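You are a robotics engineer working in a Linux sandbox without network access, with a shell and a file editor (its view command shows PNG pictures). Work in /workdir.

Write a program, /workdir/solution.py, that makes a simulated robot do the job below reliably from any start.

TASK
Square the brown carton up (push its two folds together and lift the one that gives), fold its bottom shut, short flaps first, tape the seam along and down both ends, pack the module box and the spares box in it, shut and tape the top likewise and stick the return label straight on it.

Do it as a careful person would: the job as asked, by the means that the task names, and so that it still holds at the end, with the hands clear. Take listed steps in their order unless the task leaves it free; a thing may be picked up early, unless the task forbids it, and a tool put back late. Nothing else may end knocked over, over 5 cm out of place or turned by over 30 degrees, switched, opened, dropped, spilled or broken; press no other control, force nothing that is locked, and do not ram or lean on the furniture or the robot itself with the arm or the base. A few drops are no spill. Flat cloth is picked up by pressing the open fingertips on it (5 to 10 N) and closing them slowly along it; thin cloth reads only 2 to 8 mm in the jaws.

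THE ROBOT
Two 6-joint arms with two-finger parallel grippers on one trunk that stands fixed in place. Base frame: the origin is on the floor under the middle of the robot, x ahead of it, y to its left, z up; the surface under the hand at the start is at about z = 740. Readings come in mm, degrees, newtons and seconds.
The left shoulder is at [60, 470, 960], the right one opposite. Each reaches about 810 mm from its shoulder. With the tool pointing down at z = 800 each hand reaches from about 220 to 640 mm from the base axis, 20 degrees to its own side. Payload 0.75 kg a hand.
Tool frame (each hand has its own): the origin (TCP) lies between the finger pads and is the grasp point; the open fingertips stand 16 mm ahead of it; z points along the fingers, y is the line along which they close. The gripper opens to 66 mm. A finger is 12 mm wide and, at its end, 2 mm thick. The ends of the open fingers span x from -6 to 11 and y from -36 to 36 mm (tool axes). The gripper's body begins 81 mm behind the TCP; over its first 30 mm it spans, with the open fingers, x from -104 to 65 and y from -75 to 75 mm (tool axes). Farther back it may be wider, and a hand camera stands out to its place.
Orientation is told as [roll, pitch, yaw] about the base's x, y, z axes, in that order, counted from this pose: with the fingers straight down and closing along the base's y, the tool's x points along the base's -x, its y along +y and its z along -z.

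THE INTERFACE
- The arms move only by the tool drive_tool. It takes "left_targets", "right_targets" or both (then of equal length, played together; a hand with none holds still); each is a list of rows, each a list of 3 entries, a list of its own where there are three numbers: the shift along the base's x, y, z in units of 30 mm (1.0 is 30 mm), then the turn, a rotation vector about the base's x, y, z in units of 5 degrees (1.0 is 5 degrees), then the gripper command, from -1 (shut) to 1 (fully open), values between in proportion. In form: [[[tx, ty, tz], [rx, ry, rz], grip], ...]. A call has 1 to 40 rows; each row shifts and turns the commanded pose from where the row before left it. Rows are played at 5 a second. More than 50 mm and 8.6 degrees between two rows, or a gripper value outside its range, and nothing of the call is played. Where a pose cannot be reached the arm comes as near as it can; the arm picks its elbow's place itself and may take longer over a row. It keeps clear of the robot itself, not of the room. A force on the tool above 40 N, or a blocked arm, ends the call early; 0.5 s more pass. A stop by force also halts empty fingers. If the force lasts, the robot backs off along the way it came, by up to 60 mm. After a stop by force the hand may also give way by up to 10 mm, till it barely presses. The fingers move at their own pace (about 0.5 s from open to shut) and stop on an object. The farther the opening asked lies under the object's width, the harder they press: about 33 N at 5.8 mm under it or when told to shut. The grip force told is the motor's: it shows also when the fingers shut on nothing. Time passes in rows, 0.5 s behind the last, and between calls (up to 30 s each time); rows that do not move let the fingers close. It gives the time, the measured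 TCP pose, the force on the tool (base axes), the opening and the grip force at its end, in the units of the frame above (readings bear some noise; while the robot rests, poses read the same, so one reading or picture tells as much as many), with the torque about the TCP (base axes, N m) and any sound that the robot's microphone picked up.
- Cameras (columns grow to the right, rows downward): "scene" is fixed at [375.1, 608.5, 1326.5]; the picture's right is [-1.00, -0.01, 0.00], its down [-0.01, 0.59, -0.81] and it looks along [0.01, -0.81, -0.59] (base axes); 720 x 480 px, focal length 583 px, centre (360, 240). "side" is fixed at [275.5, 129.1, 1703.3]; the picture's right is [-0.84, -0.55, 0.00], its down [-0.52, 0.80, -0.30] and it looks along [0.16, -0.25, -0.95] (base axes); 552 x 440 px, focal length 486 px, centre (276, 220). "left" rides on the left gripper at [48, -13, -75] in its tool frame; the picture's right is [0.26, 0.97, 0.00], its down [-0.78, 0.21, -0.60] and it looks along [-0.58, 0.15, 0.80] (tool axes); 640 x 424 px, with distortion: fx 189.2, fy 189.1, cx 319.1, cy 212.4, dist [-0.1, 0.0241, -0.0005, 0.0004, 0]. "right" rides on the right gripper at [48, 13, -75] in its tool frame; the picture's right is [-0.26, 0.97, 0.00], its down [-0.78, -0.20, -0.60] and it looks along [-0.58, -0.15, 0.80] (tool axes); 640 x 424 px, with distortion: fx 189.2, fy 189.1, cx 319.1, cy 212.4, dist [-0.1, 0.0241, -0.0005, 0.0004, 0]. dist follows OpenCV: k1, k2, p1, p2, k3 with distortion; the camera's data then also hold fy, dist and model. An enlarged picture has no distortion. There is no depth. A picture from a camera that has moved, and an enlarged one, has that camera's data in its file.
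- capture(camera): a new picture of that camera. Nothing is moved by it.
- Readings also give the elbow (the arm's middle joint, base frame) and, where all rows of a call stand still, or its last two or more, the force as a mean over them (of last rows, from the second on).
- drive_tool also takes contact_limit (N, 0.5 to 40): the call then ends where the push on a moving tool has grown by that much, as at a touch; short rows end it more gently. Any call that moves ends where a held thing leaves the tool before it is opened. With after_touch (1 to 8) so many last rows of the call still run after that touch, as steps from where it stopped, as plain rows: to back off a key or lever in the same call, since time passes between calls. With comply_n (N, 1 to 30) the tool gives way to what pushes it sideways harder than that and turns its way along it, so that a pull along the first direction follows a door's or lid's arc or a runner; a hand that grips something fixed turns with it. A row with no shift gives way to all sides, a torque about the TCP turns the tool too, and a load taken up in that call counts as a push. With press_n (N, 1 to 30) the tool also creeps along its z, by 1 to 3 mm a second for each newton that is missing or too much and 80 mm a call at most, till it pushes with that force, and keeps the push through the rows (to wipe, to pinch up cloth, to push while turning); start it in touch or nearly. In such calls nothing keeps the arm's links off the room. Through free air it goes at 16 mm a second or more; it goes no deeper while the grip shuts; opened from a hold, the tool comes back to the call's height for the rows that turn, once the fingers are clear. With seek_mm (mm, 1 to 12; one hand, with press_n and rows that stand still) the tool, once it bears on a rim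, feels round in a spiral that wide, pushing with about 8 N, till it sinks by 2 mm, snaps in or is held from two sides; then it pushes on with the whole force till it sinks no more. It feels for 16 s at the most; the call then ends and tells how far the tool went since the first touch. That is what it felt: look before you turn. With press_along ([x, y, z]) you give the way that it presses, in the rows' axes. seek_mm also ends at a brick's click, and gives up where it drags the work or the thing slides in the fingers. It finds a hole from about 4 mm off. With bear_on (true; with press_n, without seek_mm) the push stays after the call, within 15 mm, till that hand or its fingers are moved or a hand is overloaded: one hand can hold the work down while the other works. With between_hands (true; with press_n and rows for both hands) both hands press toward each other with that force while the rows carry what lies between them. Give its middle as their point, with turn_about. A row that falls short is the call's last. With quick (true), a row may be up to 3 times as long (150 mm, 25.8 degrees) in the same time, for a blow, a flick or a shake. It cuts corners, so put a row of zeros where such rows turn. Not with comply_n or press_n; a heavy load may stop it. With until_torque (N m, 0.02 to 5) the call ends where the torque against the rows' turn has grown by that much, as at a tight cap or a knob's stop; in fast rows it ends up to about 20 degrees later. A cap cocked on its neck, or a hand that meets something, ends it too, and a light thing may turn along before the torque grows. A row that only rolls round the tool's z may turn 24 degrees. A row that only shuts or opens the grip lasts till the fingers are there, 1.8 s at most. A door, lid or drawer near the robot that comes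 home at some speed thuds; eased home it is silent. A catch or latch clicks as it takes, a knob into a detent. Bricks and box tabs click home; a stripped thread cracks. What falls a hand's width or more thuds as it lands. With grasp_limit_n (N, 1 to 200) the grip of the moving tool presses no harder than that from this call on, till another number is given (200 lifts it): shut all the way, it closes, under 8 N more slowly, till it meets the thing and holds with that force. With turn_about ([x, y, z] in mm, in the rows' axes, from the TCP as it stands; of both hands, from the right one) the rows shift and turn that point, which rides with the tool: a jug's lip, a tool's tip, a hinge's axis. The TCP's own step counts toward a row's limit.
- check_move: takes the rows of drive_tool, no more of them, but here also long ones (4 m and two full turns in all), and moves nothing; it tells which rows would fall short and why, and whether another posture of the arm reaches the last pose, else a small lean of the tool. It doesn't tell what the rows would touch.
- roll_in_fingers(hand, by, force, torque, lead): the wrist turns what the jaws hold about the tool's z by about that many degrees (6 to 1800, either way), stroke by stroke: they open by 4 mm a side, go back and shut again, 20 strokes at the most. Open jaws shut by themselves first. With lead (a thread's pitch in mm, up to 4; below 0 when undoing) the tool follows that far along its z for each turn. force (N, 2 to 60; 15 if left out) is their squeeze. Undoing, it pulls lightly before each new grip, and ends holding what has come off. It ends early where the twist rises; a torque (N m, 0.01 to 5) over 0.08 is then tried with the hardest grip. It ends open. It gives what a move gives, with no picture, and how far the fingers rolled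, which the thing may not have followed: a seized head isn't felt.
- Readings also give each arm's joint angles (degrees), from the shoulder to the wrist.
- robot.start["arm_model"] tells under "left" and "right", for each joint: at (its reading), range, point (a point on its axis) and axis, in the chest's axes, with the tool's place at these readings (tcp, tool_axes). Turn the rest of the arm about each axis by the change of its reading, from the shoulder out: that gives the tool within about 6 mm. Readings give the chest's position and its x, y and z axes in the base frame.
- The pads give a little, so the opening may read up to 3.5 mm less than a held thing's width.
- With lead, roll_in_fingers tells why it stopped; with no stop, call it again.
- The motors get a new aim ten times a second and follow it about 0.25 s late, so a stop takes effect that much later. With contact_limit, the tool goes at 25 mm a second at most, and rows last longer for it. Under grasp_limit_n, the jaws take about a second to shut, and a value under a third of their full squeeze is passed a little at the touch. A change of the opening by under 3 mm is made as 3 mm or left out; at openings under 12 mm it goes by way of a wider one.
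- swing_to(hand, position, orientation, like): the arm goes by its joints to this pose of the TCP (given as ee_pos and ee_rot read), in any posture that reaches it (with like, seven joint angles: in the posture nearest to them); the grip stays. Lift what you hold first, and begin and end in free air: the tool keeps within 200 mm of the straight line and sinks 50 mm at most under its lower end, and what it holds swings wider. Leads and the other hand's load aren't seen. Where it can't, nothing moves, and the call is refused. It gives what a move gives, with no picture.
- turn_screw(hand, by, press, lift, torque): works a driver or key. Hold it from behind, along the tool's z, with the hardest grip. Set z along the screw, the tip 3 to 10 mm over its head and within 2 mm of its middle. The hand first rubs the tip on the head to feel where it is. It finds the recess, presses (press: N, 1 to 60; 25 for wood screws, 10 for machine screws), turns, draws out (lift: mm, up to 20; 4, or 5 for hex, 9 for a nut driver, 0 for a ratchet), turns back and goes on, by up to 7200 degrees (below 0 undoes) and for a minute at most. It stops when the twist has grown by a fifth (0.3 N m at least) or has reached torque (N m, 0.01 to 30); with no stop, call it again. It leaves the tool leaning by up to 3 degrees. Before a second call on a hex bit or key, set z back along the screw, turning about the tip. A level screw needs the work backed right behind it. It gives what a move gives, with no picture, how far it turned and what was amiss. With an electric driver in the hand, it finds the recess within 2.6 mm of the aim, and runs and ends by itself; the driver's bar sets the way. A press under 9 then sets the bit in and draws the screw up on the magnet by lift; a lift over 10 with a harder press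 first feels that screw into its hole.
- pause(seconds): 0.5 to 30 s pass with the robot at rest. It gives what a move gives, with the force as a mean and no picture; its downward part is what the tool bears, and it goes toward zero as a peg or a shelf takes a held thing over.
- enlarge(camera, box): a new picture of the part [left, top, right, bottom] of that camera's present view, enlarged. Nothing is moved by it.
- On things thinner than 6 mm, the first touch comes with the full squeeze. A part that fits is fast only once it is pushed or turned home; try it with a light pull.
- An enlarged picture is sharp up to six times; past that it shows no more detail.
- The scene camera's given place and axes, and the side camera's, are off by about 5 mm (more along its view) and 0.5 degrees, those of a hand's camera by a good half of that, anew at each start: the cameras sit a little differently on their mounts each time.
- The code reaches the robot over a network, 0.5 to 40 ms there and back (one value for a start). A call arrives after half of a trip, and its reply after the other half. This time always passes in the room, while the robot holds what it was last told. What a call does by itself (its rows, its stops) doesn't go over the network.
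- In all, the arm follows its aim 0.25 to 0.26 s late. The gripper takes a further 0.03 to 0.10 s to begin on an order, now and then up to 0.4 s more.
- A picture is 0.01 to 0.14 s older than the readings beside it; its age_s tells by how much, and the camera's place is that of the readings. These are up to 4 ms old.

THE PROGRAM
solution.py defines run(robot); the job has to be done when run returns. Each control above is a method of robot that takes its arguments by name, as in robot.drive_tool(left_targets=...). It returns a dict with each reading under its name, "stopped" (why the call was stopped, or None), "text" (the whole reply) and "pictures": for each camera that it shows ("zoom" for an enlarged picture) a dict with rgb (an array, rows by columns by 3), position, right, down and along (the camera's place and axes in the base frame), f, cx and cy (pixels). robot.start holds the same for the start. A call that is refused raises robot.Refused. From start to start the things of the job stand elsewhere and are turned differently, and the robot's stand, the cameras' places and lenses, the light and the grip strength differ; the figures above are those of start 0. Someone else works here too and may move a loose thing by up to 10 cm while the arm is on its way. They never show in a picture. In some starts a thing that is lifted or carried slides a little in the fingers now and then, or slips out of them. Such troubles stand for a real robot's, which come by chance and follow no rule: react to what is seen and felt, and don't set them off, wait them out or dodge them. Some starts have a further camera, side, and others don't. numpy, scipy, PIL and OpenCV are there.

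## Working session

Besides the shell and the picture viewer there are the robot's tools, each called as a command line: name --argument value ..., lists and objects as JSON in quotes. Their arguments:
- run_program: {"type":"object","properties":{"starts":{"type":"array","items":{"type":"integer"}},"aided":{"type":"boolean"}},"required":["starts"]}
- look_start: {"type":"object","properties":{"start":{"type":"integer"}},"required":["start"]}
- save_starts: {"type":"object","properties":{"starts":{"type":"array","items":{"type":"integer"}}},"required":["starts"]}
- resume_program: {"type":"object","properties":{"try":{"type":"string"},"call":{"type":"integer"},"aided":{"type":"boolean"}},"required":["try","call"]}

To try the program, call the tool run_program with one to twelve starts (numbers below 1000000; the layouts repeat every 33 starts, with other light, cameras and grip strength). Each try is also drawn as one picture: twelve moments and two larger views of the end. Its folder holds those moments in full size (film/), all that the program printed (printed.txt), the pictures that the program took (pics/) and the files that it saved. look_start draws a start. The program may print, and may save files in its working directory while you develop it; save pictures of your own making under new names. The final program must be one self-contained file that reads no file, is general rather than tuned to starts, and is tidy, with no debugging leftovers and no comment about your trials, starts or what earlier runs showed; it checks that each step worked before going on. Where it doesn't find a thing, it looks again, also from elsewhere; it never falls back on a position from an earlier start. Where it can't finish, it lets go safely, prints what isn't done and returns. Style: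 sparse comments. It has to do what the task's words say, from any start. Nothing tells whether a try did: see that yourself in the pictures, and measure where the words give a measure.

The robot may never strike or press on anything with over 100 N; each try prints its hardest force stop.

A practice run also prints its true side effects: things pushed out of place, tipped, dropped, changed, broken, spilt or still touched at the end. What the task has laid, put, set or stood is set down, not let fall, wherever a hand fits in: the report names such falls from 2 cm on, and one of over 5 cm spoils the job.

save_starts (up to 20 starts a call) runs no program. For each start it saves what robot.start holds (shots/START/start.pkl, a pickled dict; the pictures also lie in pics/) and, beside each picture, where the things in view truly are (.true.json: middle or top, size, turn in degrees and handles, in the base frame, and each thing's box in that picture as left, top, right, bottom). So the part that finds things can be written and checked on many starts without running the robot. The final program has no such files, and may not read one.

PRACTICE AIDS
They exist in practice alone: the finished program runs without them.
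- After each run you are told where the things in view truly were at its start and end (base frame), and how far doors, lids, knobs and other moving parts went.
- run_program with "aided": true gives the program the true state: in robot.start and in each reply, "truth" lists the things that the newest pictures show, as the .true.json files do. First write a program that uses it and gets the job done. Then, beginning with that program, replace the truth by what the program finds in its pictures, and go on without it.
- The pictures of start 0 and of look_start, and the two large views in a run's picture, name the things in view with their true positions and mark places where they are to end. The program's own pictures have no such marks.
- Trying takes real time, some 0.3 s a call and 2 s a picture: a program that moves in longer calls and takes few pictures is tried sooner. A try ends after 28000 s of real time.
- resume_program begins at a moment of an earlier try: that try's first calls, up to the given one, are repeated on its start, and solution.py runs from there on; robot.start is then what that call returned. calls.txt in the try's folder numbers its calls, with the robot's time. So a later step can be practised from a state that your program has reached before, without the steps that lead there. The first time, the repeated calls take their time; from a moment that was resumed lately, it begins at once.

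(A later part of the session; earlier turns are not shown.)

View /tmp/m.png

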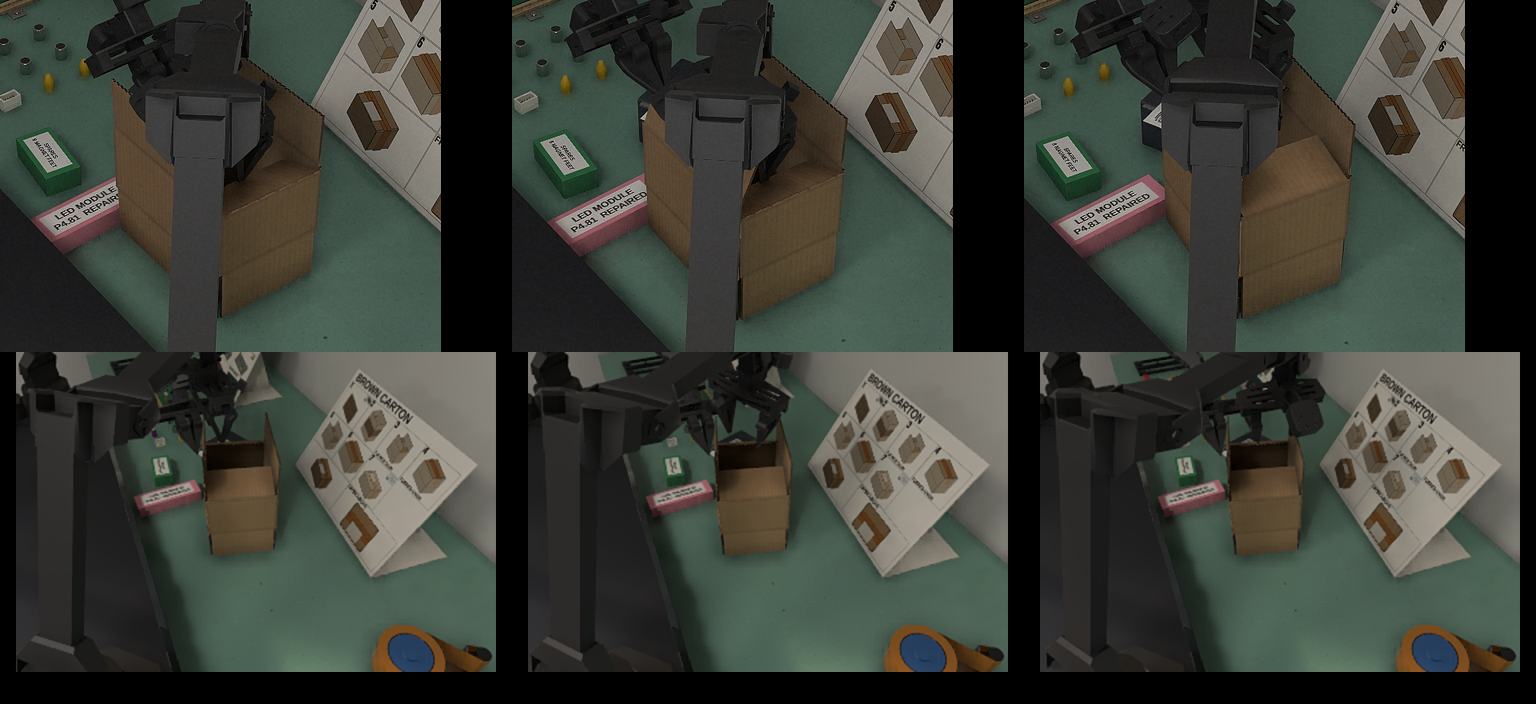

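```bash
cd /workdir/dev; ls -la; wc -l *.py; cat lib1.py
```

```text
total 196
drwxr-xr-x 2 agent agent  4096 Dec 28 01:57 .
drwxr-xr-x 8 agent agent  4096 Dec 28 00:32 ..
-rw-r--r-- 1 agent agent   293 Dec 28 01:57 an.py
-rw-r--r-- 1 agent agent  1647 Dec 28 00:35 an_cal.py
-rw-r--r-- 1 agent agent  2067 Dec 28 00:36 an_cal2.py
-rw-r--r-- 1 agent agent  1522 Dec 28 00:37 an_cal3.py
-rw-r--r-- 1 agent agent  2110 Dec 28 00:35 an_col.py
-rw-r--r-- 1 agent agent  1665 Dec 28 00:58 an_id.py
-rw-r--r-- 1 agent agent  1327 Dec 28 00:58 an_id2.py
-rw-r--r-- 1 agent agent  1802 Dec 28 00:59 an_id3.py
-rw-r--r-- 1 agent agent   637 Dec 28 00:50 an_k.py
-rwxr-xr-x 1 agent agent   105 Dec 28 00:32 build.sh
-rw-r--r-- 1 agent agent   794 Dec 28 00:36 dbg.py
-rw-r--r-- 1 agent agent  1616 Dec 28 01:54 dry.py
-rw-r--r-- 1 agent agent  1738 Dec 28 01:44 geo.py
-rw-r--r-- 1 agent agent   949 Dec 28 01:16 gun0.py
-rw-r--r-- 1 agent agent  4172 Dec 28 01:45 job0.py
-rw-r--r-- 1 agent agent  8709 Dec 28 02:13 job1.py
-rw-r--r-- 1 agent agent  1527 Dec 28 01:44 lay.py
-rw-r--r-- 1 agent agent 10525 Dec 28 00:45 lib0.py
-rw-r--r-- 1 agent agent 16359 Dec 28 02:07 lib1.py
-rw-r--r-- 1 agent agent  1052 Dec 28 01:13 rect.py
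-rw-r--r-- 1 agent agent   741 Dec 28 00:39 resume.py
-rwxr-xr-x 1 agent agent   294 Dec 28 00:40 see.sh
-rw-r--r-- 1 agent agent  4586 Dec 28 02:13 state.py
-rw-r--r-- 1 agent agent   215 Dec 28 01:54 t_a.py
-rw-r--r-- 1 agent agent    61 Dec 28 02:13 t_b.py
-rw-r--r-- 1 agent agent  1333 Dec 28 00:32 t_cal.py
-rw-r--r-- 1 agent agent   534 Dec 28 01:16 t_g.py
-rw-r--r-- 1 agent agent   816 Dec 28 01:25 t_g2.py
-rw-r--r-- 1 agent agent  1004 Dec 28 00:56 t_id.py
-rw-r--r-- 1 agent agent   733 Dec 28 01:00 t_k.py
-rw-r--r-- 1 agent agent  1041 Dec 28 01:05 t_sq.py
-rw-r--r-- 1 agent agent  2068 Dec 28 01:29 t_sq2.py
-rw-r--r-- 1 agent agent  1273 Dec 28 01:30 t_sq3.py
-rw-r--r-- 1 agent agent  1645 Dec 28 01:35 t_sq4.py
-rw-r--r-- 1 agent agent  1501 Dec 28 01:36 t_sq5.py
-rw-r--r-- 1 agent agent  2144 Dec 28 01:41 t_sq6.py
-rw-r--r-- 1 agent agent  7192 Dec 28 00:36 vis0.py
    5 an.py
   36 an_cal.py
   32 an_cal2.py
   21 an_cal3.py
   36 an_col.py
   24 an_id.py
   20 an_id2.py
   27 an_id3.py
    9 an_k.py
   13 dbg.py
   30 dry.py
   27 geo.py
   22 gun0.py
   73 job0.py
  127 job1.py
   23 lay.py
  214 lib0.py
  310 lib1.py
   16 rect.py
    9 resume.py
    4 state.py
    7 t_a.py
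    2 t_b.py
   23 t_cal.py
   11 t_g.py
   16 t_g2.py
   18 t_id.py
   12 t_k.py
   25 t_sq.py
   31 t_sq2.py
   27 t_sq3.py
   29 t_sq4.py
   26 t_sq5.py
   38 t_sq6.py
  132 vis0.py
 1475 total
import numpy as np, cv2, json, pickle, time
from scipy.spatial.transform import Rotation as Rot, Slerp
from scipy.optimize import least_squares
from scipy.ndimage import map_coordinates
A = np.array
HANDS = ('left', 'right')
TABLE = 740.0
DOWN = np.diag([-1.0, 1.0, -1.0])
EX, EY, EZ = np.eye(3)

def unit(v):
    v = np.asarray(v, float)
    return v / np.linalg.norm(v)
def rv(v):
    return Rot.from_rotvec(np.radians(np.asarray(v, float))).as_matrix()
def vr(R):
    return np.degrees(Rot.from_matrix(R).as_rotvec())
def rz(a): return rv([0, 0, a])
def ry(a): return rv([0, a, 0])
def rx(a): return rv([a, 0, 0])
def tf(p=(0, 0, 0), R=None):
    T = np.eye(4)
    T[:3, 3] = p
    if R is not None: T[:3, :3] = R
    return T
def inv(T): return tf(-T[:3, :3].T @ T[:3, 3], T[:3, :3].T)
def at(T, p): return np.asarray(p, float) @ T[:3, :3].T + T[:3, 3]
def wrap(a, period=360.0): return (a + period / 2) % period - period / 2
def axes(z, y):
    z = unit(z); y = unit(np.asarray(y, float) - z * np.dot(y, z))
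    return np.column_stack([np.cross(y, z), y, z])
def blend(T0, T1, s):
    return tf(T0[:3, 3] + s * (T1[:3, 3] - T0[:3, 3]), rv(s * vr(T1[:3, :3] @ T0[:3, :3].T)) @ T0[:3, :3])
def read_pose(r, h):
    return tf(r[h + '_ee_pos'], Rot.from_euler('xyz', r[h + '_ee_rot'], degrees=True).as_matrix() @ DOWN)

SH = {'left': A([60., 470, 960]), 'right': A([60., -470, 960])}
SG = {'left': -1, 'right': 1}
L1, L2, L3, A0 = np.hypot(300, 60), 300., 200., np.degrees(np.arctan2(60, 300))
LIM = A([[-175, 175], [-104, 70], [2, 178], [-175, 175], [-105, 126], [-175, 175]], float)
def chain(h, q):
    s = SG[h]
    R = rz(s * q[0]); P = [SH[h], SH[h]]; ax = [s * EZ, R[:, 1]]
    R = R @ ry(q[1]); e = SH[h] + R @ A([60., 0, 300]); P.append(e); ax.append(R[:, 1])
    R = R @ ry(q[2]); w = e + L2 * R[:, 2]; P.append(w); ax.append(s * R[:, 2])
    R = R @ rz(s * q[3]); P.append(w); ax.append(R[:, 1])
    R = R @ ry(q[4]); P.append(w); ax.append(s * R[:, 2])
    R = R @ rz(s * q[5])
    return tf(w + L3 * R[:, 2], R), A(P), A(ax)
def fk(h, q): return chain(h, q)[0]
def jac(h, q):
    T, P, ax = chain(h, q)
    return np.vstack([np.cross(ax, T[:3, 3] - P).T, ax.T])
def ik(h, T, flip=False):
    s = SG[h]
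    w = T[:3, 3] - L3 * T[:3, 2] - SH[h]
    d = np.linalg.norm(w)
    if d > L1 + L2 - 0.5: return None
    hd = np.degrees(np.arctan2(w[1], w[0]))
    el = np.degrees(np.arctan2(np.hypot(w[0], w[1]), w[2]))
    a = np.degrees(np.arccos((L1**2 + d**2 - L2**2) / (2 * L1 * d)))
    b = np.degrees(np.arccos((L1**2 + L2**2 - d**2) / (2 * L1 * L2)))
    q2 = el - a - A0; q3 = 180 - b + A0
    M = (rz(hd) @ ry(q2 + q3)).T @ T[:3, :3]
    q5 = np.degrees(np.arccos(np.clip(M[2, 2], -1, 1)))
    q4 = np.degrees(np.arctan2(M[1, 2], M[0, 2])); q6 = np.degrees(np.arctan2(M[2, 1], -M[2, 0]))
    if flip: q4, q5, q6 = wrap(q4 + 180), -q5, wrap(q6 + 180)
    return A([s * hd, q2, q3, s * q4, q5, s * q6])
def follow(h, T, q0):
    """The joint angles for T that lie nearest to q0."""
    q = ik(h, T)
    if q is None: return None
    both = [q, q * [1, 1, 1, 1, -1, 1] + [0, 0, 0, 180, 0, 180]]
    return min((q0 + wrap(c - q0) for c in both), key=lambda c: np.abs(c - q0).sum())
def joints(r, h): return np.delete(A(r[h + '_joint angles'], float), 2)
def margin(h, T, flip=False):
    q = ik(h, T, flip)
    if q is None: return -99
    return min(np.min(q - LIM[:, 0]), np.min(LIM[:, 1] - q), q[2] - A0 - 5)

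class View:
    def __init__(s, p):
        s.rgb = p['rgb']; s.f = p['f']; s.fy = p.get('fy', p['f']); s.c = A([p['cx'], p['cy']], float)
        s.dist = p.get('dist')
        R = Rot.from_matrix(np.column_stack([p['right'], p['down'], p['along']])).as_matrix()
        s.T = tf(p['position'], R)
    def project(s, X, T=None):
        T = s.T if T is None else T
        d = (np.asarray(X, float) - T[:3, 3]) @ T[:3, :3]
        x = d[..., :2] / np.maximum(d[..., 2:], 1e-3)
        if s.dist is not None:
            k1, k2, p1, p2, k3 = s.dist
            r2 = np.minimum((x**2).sum(-1, keepdims=True), 9.0); a, b = x[..., :1], x[..., 1:]
            x = x * (1 + r2 * (k1 + r2 * (k2 + r2 * k3))) + np.concatenate([2 * p1 * a * b + p2 * (r2 + 2 * a * a), p1 * (r2 + 2 * b * b) + 2 * p2 * a * b], -1)
        return x * [s.f, s.fy] + s.c
    def rays(s, uv, T=None):
        T = s.T if T is None else T
        uv = np.asarray(uv, float)
        x = (uv - s.c) / [s.f, s.fy]
        if s.dist is not None:
            x = cv2.undistortPointsIter(x.reshape(-1, 1, 2), np.eye(3), np.asarray(s.dist, float), None, None, (3, 30, 1e-8)).reshape(x.shape)
        return np.concatenate([x, np.ones_like(x[..., :1])], -1) @ T[:3, :3].T
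    def on_plane(s, uv, z, T=None):
        T = s.T if T is None else T
        d = s.rays(uv, T)
        return T[:3, 3] + d * (z - T[2, 3]) / d[..., 2:]


def tool(p, head, tilt=0., roll=0.):
    """Fingertips at p, leaning so that they point toward heading `head`; roll turns about the fingers."""
    R = rz(head) @ ry(-tilt) @ rz(roll) @ DOWN
    return tf(A(p, float) - 16 * R[:, 2], R)
def tip(T): return at(T, [0, 0, 16])


STIFF = np.radians([77, 265, 227, 45, 55, 20])
DRAG = A([0.15, 0.42, 0.4, 0.12, 0.12, 0.2])
def lead(h, q, push, load):
    """Joint offsets that make up for the arm's own sag, a carried load and a push at the fingertips."""
    T, P, ax = chain(h, q)
    def torque(p, F, n=6): return (ax * np.cross(p - P, F)).sum(1) * (np.arange(6) < n) / 1000
    return (torque(P[2], 3 * EZ, 2) + torque(P[3], 6.5 * EZ, 3) + torque(tip(T), push) + torque(at(T, load[1]), load[0] * EZ)) / STIFF

class Bot:
    KEEP = ('cmd', 'raw', 'way', 'push', 'load', 'grip', 'n', 'dq', 'memo')
    def __init__(s, robot, dq=None, state=None):
        s.r = robot; s.last = robot.start; s.n = 0; s.log = []; s.memo = {}
        s.dq = dq or {h: np.zeros(6) for h in HANDS}
        s.cmd = {h: s.pose(h) for h in HANDS}
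        s.raw = {h: tf(read_pose(s.last, h)[:3, 3] + [1, 0, 7.5], DOWN) for h in HANDS}
        s.way = {h: np.zeros(6) for h in HANDS}
        s.push = {h: np.zeros(3) for h in HANDS}
        s.load = {h: (0, np.zeros(3)) for h in HANDS}
        s.grip = {h: 1.0 for h in HANDS}
        s.out = open('log.txt', 'w'); s.truth = {}
        s.q = {h: joints(s.last, h) + s.dq[h] for h in HANDS}
        if state: s.__dict__.update(state)
    def say(s, *a):
        print(f'[{s.n}]', *a, file=s.out, flush=True)
    def pose(s, h):
        q = joints(s.last, h)
        return fk(h, q + s.dq[h]) @ inv(fk(h, q)) @ read_pose(s.last, h)
    def angles(s, h, T):
        q = follow(h, T, s.q[h])
        if q is None: raise ValueError(f'{h} cannot reach {tip(T).round()}')
        return q
    def force(s, h): return A(s.last[h + '_contact_force'])
    def width(s, h): return s.last[h + '_gripper_width']
    def call(s, name, **k):
        s.n += 1
        r = getattr(s.r, name)(**k)
        if 'left_ee_pos' in r: s.last = r
        return r
    def record(s, tag, r):
        s.log.append(dict(tag=tag, n=s.n, r=r, state=pickle.loads(pickle.dumps({k: getattr(s, k) for k in s.KEEP}))))
    def save(s): pickle.dump(s.log, open('log.pkl', 'wb'))
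    def look(s, cam, tag='', box=None):
        r = s.call('capture', camera=cam) if box is None else s.call('enlarge', camera=cam, box=box)
        s.now = {t['name']: t for t in r.get('truth', [])}
        s.truth.update(s.now)
        s.record(tag or cam, {**s.last, **r})
        v = View(list(r['pictures'].values())[0])
        if tag: cv2.imwrite(f'{s.n:03d}_{tag}.png', v.rgb[..., ::-1])
        return v
    def report(s):
        o = []
        for n, t in s.now.items():
            if n == 'brown carton': o.append(f"C{A(t['centre']).astype(int)} y{t['yaw']:.0f} t{t['tilt']}")
            elif 'carton' in n and 'now' in t and not ('wall' in n and 'back' in n): o.append(''.join(w[0] for w in n.split()[2:4]) + f"={t['now']:.0f}")
            elif "gun" in n or 'tape' in n: o.append(f"{n}{A(t['centre']).astype(int)} y{t.get('yaw')} t{t.get('tilt')}")
        s.say('TRUE', ' '.join(sorted(o)))
    def snap(s, tag, cam='scene', centre=None, size=220):
        box = None
        if centre is not None:
            v = s.fixed[cam]; u = v.project(centre); H, W = v.rgb.shape[:2]
            w = min(size * v.f / np.linalg.norm(A(centre) - v.T[:3, 3]), H / 2)
            u = np.clip(u, [w, w], [W - w, H - w])
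            box = [int(u[0] - w), int(u[1] - w * H / W), int(u[0] + w), int(u[1] + w * H / W)]
        v = s.look(cam, tag, box); s.report()
        return v
    def go(s, left=None, right=None, gl=None, gr=None, fl=None, fr=None, step=30., turn=6., hold=0, rows=1, **k):
        paths = {h: (p if isinstance(p, list) else [p]) for h, p in zip(HANDS, (left, right)) if p is not None}
        push = dict(s.push)
        for h, g, f in zip(HANDS, (gl, gr), (fl, fr)):
            if g is not None: s.grip[h] = g
            if f is not None: push[h] = A(f, float)
            if h not in paths and (g is not None or f is not None): paths[h] = [s.cmd[h]]
        m = max(len(p) for p in paths.values())
        paths = {h: [s.cmd[h]] + p + [p[-1]] * (m - len(p)) for h, p in paths.items()}
        seq = {h: [] for h in paths}
        for i in range(m):
            n = rows
            for p in paths.values():
                n = max(n, np.linalg.norm(p[i + 1][:3, 3] - p[i][:3, 3]) / step, np.linalg.norm(vr(p[i + 1][:3, :3] @ p[i][:3, :3].T)) / turn)
            n = int(np.ceil(n - 1e-6))
            for h, p in paths.items(): seq[h] += [blend(p[i], p[i + 1], (j + 1) / n) for j in range(n)]
        for h, p in seq.items():
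            p = [(T, s.push[h] + (push[h] - s.push[h]) * (i + 1) / len(p)) for i, T in enumerate(p)]
            seq[h] = p + p[-1:] * hold
        for i in range(0, len(next(iter(seq.values()))), 36):
            out = {}
            for h in seq:
                out[h] = []
                for T, F in seq[h][i:i + 36]:
                    q = s.angles(h, T)
                    if min((q - LIM[:, 0]).min(), (LIM[:, 1] - q).min()) < 1 or np.abs(q - s.q[h]).max() > 35: s.say('LIMIT', h, tip(T).round(), q.round())
                    s.way[h] = np.clip(s.way[h] + (q - s.angles(h, s.cmd[h])) / 0.2, -1, 1)
                    out[h].append(fk(h, q - s.dq[h] + lead(h, q, F, s.load[h]) + DRAG * s.way[h]))
                    s.cmd[h] = T; s.push[h] = F; s.q[h] = q
            targets = {h + '_targets': [] for h in out}
            for Us in zip(*out.values()):
                d = {h: (U[:3, 3] - s.raw[h][:3, 3], vr(U[:3, :3] @ s.raw[h][:3, :3].T)) for h, U in zip(out, Us)}
                n = int(max(max(np.linalg.norm(a) / 49, np.linalg.norm(b) / 8.4) for a, b in d.values())) + 1
                for h, U in zip(out, Us):
                    targets[h + '_targets'] += [[(d[h][0] / 30 / n).tolist(), (d[h][1] / 5 / n).tolist(), float(s.grip[h])]] * n
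                    s.raw[h] = U
            r = s.call('drive_tool', **targets, **k)
            extra = [f'{a}: {b}'[:150] for a, b in r.items() if not any(w in a for w in ('_ee_', 'contact_force', 'moment', 'gripper_width', 'grip_force', 'joint', 'elbow', 'chest', 'text', 'clock', 'truth', 'pictures', 'mean force', 'so far', 'stopped in')) and b is not None]
            s.say(' | '.join(f"{h[0]} {tip(s.pose(h)).round(0)} e{(tip(s.pose(h)) - tip(s.cmd[h])).round(0)} {np.linalg.norm(vr(s.pose(h)[:3, :3] @ s.cmd[h][:3, :3].T)):.0f}d F{s.force(h).round(0)} w{r[h + '_gripper_width']}" for h in seq).replace('. ', ' ').replace('.]', ']').replace('  ', ' '), *extra)
            if r['stopped']:
                for h in seq: s.cmd[h] = s.pose(h); s.q[h] = joints(r, h) + s.dq[h]; s.raw[h] = read_pose(r, h); s.push[h] = np.zeros(3)
            for h in seq:
                q = follow(h, s.cmd[h], joints(r, h) + s.dq[h])
                if np.abs(q - s.q[h]).max() > 5: s.say('BRANCH', h, s.q[h].round(), q.round())
                s.q[h] = q
            s.record('go', r)
            if r['stopped']: break
        return r
    def swing(s, h, T, flip=False, **k):
        q0, q1 = s.q[h], ik(h, T, flip)
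        if q1 is None: raise ValueError(f'{h} cannot reach {tip(T).round()}')
        n = int(np.abs(q1 - q0).max() / 4) + 1
        r = s.go(**{h: [fk(h, q0 + (q1 - q0) * (i + 1) / n) for i in range(n)]}, **k)
        s.say('swing', q1.round(), joints(r, h))
    def enter(s, floor=900., **ways):
        """Go to the first pose of each hand's way, above `floor`, in the wrist posture that suits all of it."""
        paths = {}
        for h, way in ways.items():
            m, flip = ease(h, way)
            if m < -90: raise ValueError(f'{h} cannot reach {[tip(T).round() for T in way if ik(h, T) is None][:1]}')
            s.say('swing', h, round(m), ik(h, way[0], flip).round())
            paths[h] = arc(h, s.q[h], ik(h, way[0], flip), floor)
        s.go(**paths)
    def settle(s, *hs, tol=1.0, n=3):
        for i in range(n):
            off = [h for h in hs if np.linalg.norm(tip(s.cmd[h]) - tip(s.pose(h))) > tol or np.linalg.norm(vr(s.pose(h)[:3, :3] @ s.cmd[h][:3, :3].T)) > tol]
            if not off: break
            for h in off:
                e = s.angles(h, s.cmd[h]) - s.angles(h, s.pose(h))
                turn = (np.abs(e) > 0.12) & (np.abs(e) < 3)
                s.raw[h] = fk(h, s.angles(h, s.raw[h]) - e * np.where(turn & (e * s.way[h] < 0), 0.5, 1))
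                s.way[h] = np.where(turn, np.sign(e), s.way[h])
            s.go(**{h: s.cmd[h] for h in off}, hold=1)
    def shift(s, h, d, **k):
        return s.go(**{h: tf(d) @ s.cmd[h]}, **k)
np.set_printoptions(suppress=True, linewidth=200)
DQ28 = {'left': A([-0.1, 0.6, -0.9, -0.6, 1.5, 1.5]), 'right': A([-0.5, -0.2, 0, 1.4, 0.4, 1.2])}
def run(robot):
    b = Bot(robot, DQ28, STATE)
    if not STATE: b.fixed = {c: View(p) for c, p in robot.start['pictures'].items()}
    try: main(b)
    finally: b.save()
STATE = None
def zoom(b, h, P, w, tag, v=None):
    v = v or b.look(h)
    u = v.project(P)
    return b.look(h, tag, [int(u[0] - w), int(u[1] - w * .66), int(u[0] + w), int(u[1] + w * .66)])
def eye(P, dist, head, tilt, roll=0.):
    """Tool pose whose camera sees P from `dist` away, looking toward `head` at `tilt` from the vertical."""
    R = rz(head) @ ry(-tilt) @ rz(roll) @ DOWN
    d = R[:, 2]
    R = R @ ry(14)
    return tf(A(P, float) - dist * d - R @ A([48., 0, -75]), R)
def track(h, poses, q):
    """Joint angles along a list of poses, or None where one is out of reach."""
    out = []
    for T0, T1 in zip(poses[:1] + poses, poses):
        n = int(max(np.linalg.norm(T1[:3, 3] - T0[:3, 3]) / 30, np.linalg.norm(vr(T1[:3, :3] @ T0[:3, :3].T)) / 8)) + 1
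        for i in range(n):
            q = follow(h, blend(T0, T1, (i + 1) / n), q)
            if q is None: return None
            out.append(q)
    return A(out)
def ease(h, poses):
    """(margin in degrees, flip) of the wrist posture that suits these poses best."""
    best = (-99., False)
    for flip in (False, True):
        q = ik(h, poses[0], flip)
        Q = None if q is None else track(h, poses, q)
        if Q is None: continue
        m = min((Q - LIM[:, 0]).min(), (LIM[:, 1] - Q).min(), Q[:, 2].min() - A0 - 5, 45 - np.abs(np.diff(Q, axis=0)).max(initial=0))
        best = max(best, (float(m), flip))
    return best

def wrist(T): return at(T, [0, 0, -L3])
def lowest(T): return at(T, HULL)[:, 2].min()
HULL = A([[x, y, z] for x, y, z in ((0, 36, 16), (18, 75, -78), (-18, 75, -78), (65, 30, -65), (-104, 24, -95), (-104, 24, -140), (35, 35, -230), (-35, 35, -230)) for y in (y, -y)], float)
def arc(h, q0, q1, floor):
    """Poses from q0 to q1: the wrist's joints turn evenly, its middle goes straight but for a rise over `floor`."""
    w0, w1 = wrist(fk(h, q0)), wrist(fk(h, q1))
    n = int(max(np.abs(q1 - q0).max() / 4, np.linalg.norm(w1 - w0) / 25)) + 1
    def pose(s, up):
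        w = w0 + s * (w1 - w0) + up * EZ - SH[h]
        w *= min(1, (L1 + L2 - 1) / np.linalg.norm(w))
        return fk(h, np.r_[ik(h, tf(SH[h] + w + L3 * EZ))[:3], (q0 + s * (q1 - q0))[3:]])
    S = np.linspace(0, 1, n + 1)
    up = A([max(0, floor - lowest(pose(s, 0))) for s in S])
    up = A([max(u, u + floor - lowest(pose(s, u))) for s, u in zip(S, up)])
    rise = lambda s, u: [pose(s, v) for v in np.arange(0, u, 25.)]
    return rise(0, up[0]) + [pose(s, u) for s, u in zip(S, up)] + rise(1, up[-1])[::-1]
```

```bash
cd /workdir/dev; cat job1.py; cat geo.py; cat gun0.py
```

```text
NAMES = {'brown carton': 'fw', **{f'brown carton {n} wall': n[0] + 'w' for n in ('left', 'right', 'back')},
         **{f'brown carton {n} {e} flap': n[0] + e[0] for n in ('left', 'right', 'back', 'front') for e in ('top', 'bottom')}}
def base_of(B, a): return B @ tf([-70 * cd(a), 0, -3.5 - 70 * sd(a)])
def mid_of(C, a): return C @ tf([70 * cd(a), 0, 3.5 + 70 * sd(a)])
def see(b, tag='a', cam='side', size=260):
    b.snap(tag, cam, centre=b.memo['B'][:3, 3], size=size)
def true_pose(b, B=None, **k):
    """Frame at the middle of the tube, its angle and the flaps' angles."""
    if B is not None: b.memo['B'] = B
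    see(b, **k); t = {NAMES[n]: v for n, v in b.now.items() if n in NAMES}; B = b.memo['B']
    a = ([t[n]['now'] for n in ('lw', 'rw') if n in t] + [180 - t[n]['now'] for n in ('bw',) if n in t] + [90])[0]
    f = {n: v['now'] for n, v in t.items() if n[1] != 'w'}
    pose = lambda x: tf(B[:3, 3] + x[:3], rv(x[3:]) @ B[:3, :3])
    def err(x):
        P = panels(base_of(pose(x), a), a, **f)
        return np.concatenate([P[n][0][:3, 3] - v['centre'] for n, v in t.items()] + [x * .01])
    s = least_squares(err, np.zeros(6)); B = pose(s.x); b.memo['B'] = B
    b.say('B', B[:3, 3].round(), 'X', B[:3, 0].round(2), 'Y', B[:3, 1].round(2), a, 'res', np.abs(s.fun).max().round(1))
    return B, a, f
def yaw_of(C): return np.degrees(np.arctan2(C[1, 0], C[0, 0]))
def true_lying(b):
    B, a, f = true_pose(b); C = base_of(B, a)
    return tf([C[0, 3], C[1, 3], TABLE], rz(yaw_of(C))), a
corner = lambda a: A([100 + 140 * cd(a), 3.5 + 140 * sd(a)])
def pop(b, C):
    ex = C[:3, 0]; y = yaw_of(C)
    L = lambda x, z, t=30: tool(at(C, [x, 0, z]), y, t, 90)
    R = lambda x, z, t=35: tool(at(C, [x, 0, z]), y + 180, t, -90)
    b.go(left=L(-125, 100), right=R(265, 100), gl=-1, gr=-1)
    b.go(left=L(-108, 30), right=R(255, 25)); b.settle('left', 'right')
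    b.go(left=L(-108, 0), right=R(250, 8.5), step=4, hold=1)
    b.go(fl=-8 * EZ, rows=3, hold=1)
    b.go(right=R(242, 8.5), step=4, hold=1); b.settle('right', tol=0.7)
    b.go(right=R(236, 8.5), step=4, hold=1)
    b.go(fl=6 * ex - 8 * EZ, fr=-6 * ex, rows=5, hold=1)
    b.go(right=R(233, 26), step=4, hold=1)
    for f in (12, 16, 20, 23, 26, 29, 32):
        b.go(fl=f * .7 * ex - 8 * EZ, fr=-f * ex, rows=3, hold=2)
        C, a = true_lying(b)
        if a > 5: break
    def notch(a, up):
        p = corner(a) + 2 * A([cd(a / 2), sd(a / 2)])
        return R(p[0], p[1] + up, np.interp(a, [0, 40, 80, 120], [35, 50, 50, 35]))
    def toward(a, f):
        d = unit(corner(a) - [-100, 3.5]); return -f * (d[0] * ex + d[1] * EZ)
    xl = at(inv(C), tip(b.cmd['left']))[0]
    b.go(right=[notch(a, 6) for a in (15, 20)], fr=toward(20, 8), fl=5 * ex - 8 * EZ, step=8)
    b.go(right=[notch(a, 3) for a in range(25, 61, 5)], fr=toward(60, 3), fl=2 * ex - 6 * EZ, step=10, hold=1); true_lying(b)
    b.go(right=[notch(a, 0) for a in range(65, 91, 5)], left=[L(xl, 0, t) for t in np.linspace(30, 46, 6)], fr=toward(90, 3), step=10, hold=1)
    b.go(fr=-10 * EZ, rows=3, hold=1); true_lying(b)
    b.go(left=[L(-115, 8, 46), L(-125, 40, 40), L(-230, 200, 30)], fl=0 * EZ)
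    b.go(right=[notch(a, 0) for a in range(95, 116, 5)], fr=-5 * EZ, step=10)
    b.go(right=[notch(a, 0) for a in range(120, 136, 5)], fr=-3 * EZ, step=8, hold=1); true_lying(b)
    b.go(right=[notch(a, 2) for a in range(130, 49, -5)], fr=0 * EZ, step=12)
    b.shift('right', 30 * ex + 30 * EZ); b.shift('right', 60 * EZ); true_lying(b)
def turn(b, mid, yaw, by, spot, high, y0=(0, 0), squeeze=6):
    """Take the carton between the hands by its end walls, give it a quarter turn and set it down with `mid` at spot/high."""
    def hands(p, yaw, psi, out):
        R = rz(yaw) @ rx(psi)
        return [tf(p, R) @ tool([s * (105 + out), 0, 0], 90 + 90 * s, 60, 180) for s in (-1, 1)]
    def go(way, **k):
        l, r = zip(*[hands(*w) for w in way]); b.go(left=list(l), right=list(r), **k)
    ex = rz(yaw)[:, 0]; p0 = -by / 2; mid = A(mid, float)
    up = A([spot[0], spot[1], TABLE + 160]); y1 = spot[2]; end = A([up[0], up[1], TABLE + high])
    come = [(mid + [0, 0, 130], yaw, p0, 80), (mid, yaw, p0, 55)]
    over = [(up + (1 - s) * A([mid[0] - up[0], mid[1] - up[1], 0]), yaw + s * (y1 - yaw), p0 + s * by, 4) for s in np.linspace(0, 1, 13)]
    b.enter(**dict(zip(HANDS, map(list, zip(*[hands(*w) for w in come + [(mid, yaw, p0, 0)] + over + [(end, y1, -p0, 0)]])))))
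    go(come[1:], gl=1, gr=1); go([(mid, yaw, p0, 20)], step=12); b.settle(*HANDS); true_pose(b); go([(mid, yaw, p0, 4)], step=4, hold=1); true_pose(b)
    b.go(fl=squeeze * ex, fr=-squeeze * ex, rows=4, hold=1); true_pose(b)
    ex = rz(y1)[:, 0]
    go(over[:1], step=15)
    go(over[1:], fl=squeeze * ex, fr=-squeeze * ex, hold=1)
    B = b.memo['B']; true_pose(b, tf(up, rv(by * ex) @ B[:3, :3]))
    go([(end, y1, -p0, 4)], step=10, hold=1)
    b.go(fl=0 * ex, fr=0 * ex, rows=3); go([(end, y1, -p0, 35)], step=8); go([(end + [0, 0, 110], y1, 0, 70)])
def stand(b, B, a, spot):
    """Pinch the upper wall through the bottom end and stand the tube on its top flaps."""
    edge = tf([70 * cd(a), -120, 70 * sd(a) + 1.75])
    G = lambda d, pitch=0, off=0: edge @ tf(R=rx(-pitch)) @ tf([0, d - 16, off], axes(EY, EZ))
    E = tf([spot[0], spot[1], TABLE + 120], rz(spot[2]) @ rx(-90))
    lift = lambda T, z: tf([0, 0, z]) @ T
    over = [lift(blend(B, E, s), np.interp(s, [0, .3, .7, 1], [25, 60, 45, 15])) for s in np.linspace(0, 1, 11)]
    ways = [[T @ r for T in [lift(B @ G(-20, 18, 18), 60), B @ G(-12, 18, 18), B @ G(50, 18, 18), B @ G(88)] + [T @ G(88) for T in over + [E]]] for r in (tf(), tf(R=rz(180)))]
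    way = max(ways, key=lambda w: ease('right', w)[0])
    b.enter(right=way, floor=890); b.go(right=way[1], gr=1, step=15); b.settle('right'); b.go(right=way[2:4], step=12, hold=1)
    b.go(gr=-1, rows=4); true_pose(b)
    b.load['right'] = (1.1, at(inv(way[3]), B[:3, 3]))
    b.go(right=way[4:-1], step=15, hold=1); true_pose(b, over[-1])
    b.load['right'] = (0, np.zeros(3))
    b.go(right=way[-1], step=5, hold=1); b.go(gr=-0.3, rows=4); b.shift('right', 115 * EZ, step=15)
def opening(B):
    """Frame in the upper opening of a standing carton, at the level of the long flaps' creases."""
    return tf([B[0, 3], B[1, 3], B[2, 3] + 48], rz(yaw_of(B)))
def on_short(U, s, a, r=48, tilt=32):
    """Closed fingertips on the outer face of the short flap at end s, folded in by a."""
    return U @ tool([s * (101.75 - r * sd(a) + 3.5 * cd(a)), 0, -4 + r * cd(a) + 3.5 * sd(a)], 90 + 90 * s, tilt, 90 * -s)
def on_long(U, h, s, a, x=0, r=50, tilt=35, roll=0):
    """Closed fingertips on the outer face of the long flap at side s."""
    return U @ tool([x, s * (71.75 - r * sd(a) + 5 * cd(a)), r * cd(a) + 4 * sd(a)], 90 + 90 * SG[h], tilt, roll)
def arc_at(a, r, off=3.5):
    """(inward, up) from a crease to a point over the outer face of its flap, folded in by a."""
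    return r * sd(a) - off * cd(a), r * cd(a) + off * sd(a)
def fold(b, U):
    def R(a, r=55):
        i, z = arc_at(a, r); return U @ tf([101.75 - i - 33, 0, z - 4 + 16], axes(-EZ, EX))
    def L(a):
        i, z = arc_at(a, np.interp(a, [70, 115], [50, 36])); return U @ tool([-101.75 + i - 7, 0, z - 4 + 5], 0, np.interp(a, [0, 90], [35, 45]), 180)
    up = lambda T, z: tf([0, 0, z]) @ T
    mid = U @ tf([0, -3, -30 + 16], axes(-EZ, EX))
    b.go(gl=-1, gr=1); b.enter(floor=U[2, 3] + 82, left=[up(L(-15), 70), L(-15), L(115)], right=[up(R(-12), 50), R(-12), mid])
    b.go(left=L(-15), right=R(-12))
    b.go(left=[L(a) for a in range(0, 121, 15)], right=[R(a) for a in np.linspace(0, 112, 9)], step=10)
    b.go(right=mid, step=6, hold=1); true_pose(b)
    def N(a, r=50):
        i, z = arc_at(a, r, 5); return U @ tool([-70, -71.75 + i, z + 5], 0, 45, 180)
    b.go(left=[L(60), up(L(0), 45), up(N(-25), 50), N(-25)]); true_pose(b)
    b.go(left=[N(a) for a in range(-10, 41, 10)], step=8, hold=1); true_pose(b)
    b.go(right=up(mid, 125), step=15); true_pose(b)
    b.go(left=[N(a, 46) for a in range(50, 91, 10)], step=8); b.go(fl=-5 * EZ, rows=2, hold=1); true_pose(b)
    def F(a, r=45):
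        i, z = arc_at(a, r); return U @ tool([45, 71.75 - i - 33, z + 2], 180, 15, 180)
    b.enter(floor=U[2, 3] + 82, right=[up(F(-15), 50), F(-15), F(90)]); b.go(right=F(-15))
    b.go(right=[F(a, np.interp(a, [40, 90], [50, 39])) for a in range(0, 91, 10)], step=8); b.go(fr=-5 * EZ, rows=2, hold=1); true_pose(b)
    H = lambda z: U @ tool([-65, 0, z + 8], 0, 40, 180)
    b.go(left=up(b.cmd['left'], 25), fl=0 * EZ); b.go(left=H(25), gl=1, rows=3); b.go(left=H(1), step=6); b.go(fl=-8 * EZ, rows=2, hold=1)
    b.go(right=up(b.cmd['right'], 100), fr=0 * EZ); true_pose(b)

def sd(a): return np.sin(np.radians(a))
def cd(a): return np.cos(np.radians(a))
def grid(x, y, z, step=9.):
    g = [np.linspace(a, b, int(np.ceil((b - a) / step)) + 1) for a, b in (x, y, z)]
    P = np.stack(np.meshgrid(*g), -1).reshape(-1, 3)
    return P[((P == P.min(0)) | (P == P.max(0))).sum(1) >= 1]
BODY = np.vstack([grid((-18, 18), (-73, 73), (-110, -78), 12), grid((30, 65), (-30, 30), (-110, -65), 15), grid((-104, -18), (-24, 24), (-140, -95), 16), grid((-30, 30), (-30, 30), (-230, -110), 30)])
def fingers(w, first=0):
    return A([[x, s * (w / 2 + t), z] for z in np.arange(16 - first, -70, -8.) for s in (-1, 1) for t in (0, 2 + 0.445 * min(16 - z, 70)) for x in (-3 - (16 - z) * .15, 9 + (16 - z) * .1)])
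def gap(P, T, half):
    """Signed distance of points to a box."""
    d = np.abs(at(inv(T), P)) - half
    return np.linalg.norm(np.maximum(d, 0), axis=-1) + np.minimum(d.max(-1), 0)
def panels(C, a=90., **f):
    """Walls and flaps of the carton lying on its front wall; C is the middle of that wall's outer face."""
    out = {}
    c = [A([-100, 0, 3.5]), A([100, 0, 3.5])]; c += [c[1] + 140 * A([cd(a), 0, sd(a)]), c[0] + 140 * A([cd(a), 0, sd(a)])]
    for i, n in enumerate('frbl'):
        p, q = c[i], c[(i + 1) % 4]; u = unit(q - p); m = np.cross(u, EY); L = np.linalg.norm(q - p); H = 44 if i % 2 else 48
        W = C @ tf((p + q) / 2 - 1.75 * m, np.column_stack([u, EY, m]))
        out[n + 'w'] = (W, A([L / 2, H, 1.75]))
        for e, s in (('b', -1), ('t', 1)):
            out[n + e] = (W @ tf([0, s * H, 0], rx(s * f.get(n + e, 0))) @ tf([0, s * 36, 0]), A([L / 2 - 3, 36, 1.75]))
    return out
def worst(P, boxes):
    return min((round(float(gap(P, *v).min())), n) for n, v in boxes.items())

ROLLER = A([141.5, -51, 0])
def gun_pose(p, head, lean):
    R = rz(head) @ ry(-lean) @ np.column_stack([-EZ, -EX, EY * 0 + np.cross(-EZ, -EX)])
    return tf(A(p, float) - R @ ROLLER, R)
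def gun_in_hand(b):
    t = b.truth['blue tape gun']; Ti = inv(b.pose('right'))
    c, h = at(Ti, t['centre']), at(Ti, t['handles'][0])
    a = np.degrees(np.arctan2(c[2] - h[2], -(c[0] - h[0])))
    G = tf(c, ry(a) @ DOWN)
    b.say('in hand', round(a, 1), at(inv(G), [0, 0, 0]).round(0), 'handle miss', (at(G, [-93, -16, 0]) - h).round(1))
    return G
def pick_gun(b, G):
    T = G @ tf([-44, -16, -3], ry(-33) @ DOWN)
    b.go(right=[tf([0, 0, 120]) @ T, tf([-10, 0, 45]) @ T], gr=0.5)
    b.settle('right')
    b.go(right=T, step=10, hold=1); b.settle('right')
    b.go(gr=-1, hold=4)
    b.load['right'] = (4.5, at(inv(T) @ G, [30, 0, 0]))
    b.shift('right', [0, 0, 150], step=15, hold=2)
    b.look('right', 'g'); b.report()
    return gun_in_hand(b)
```

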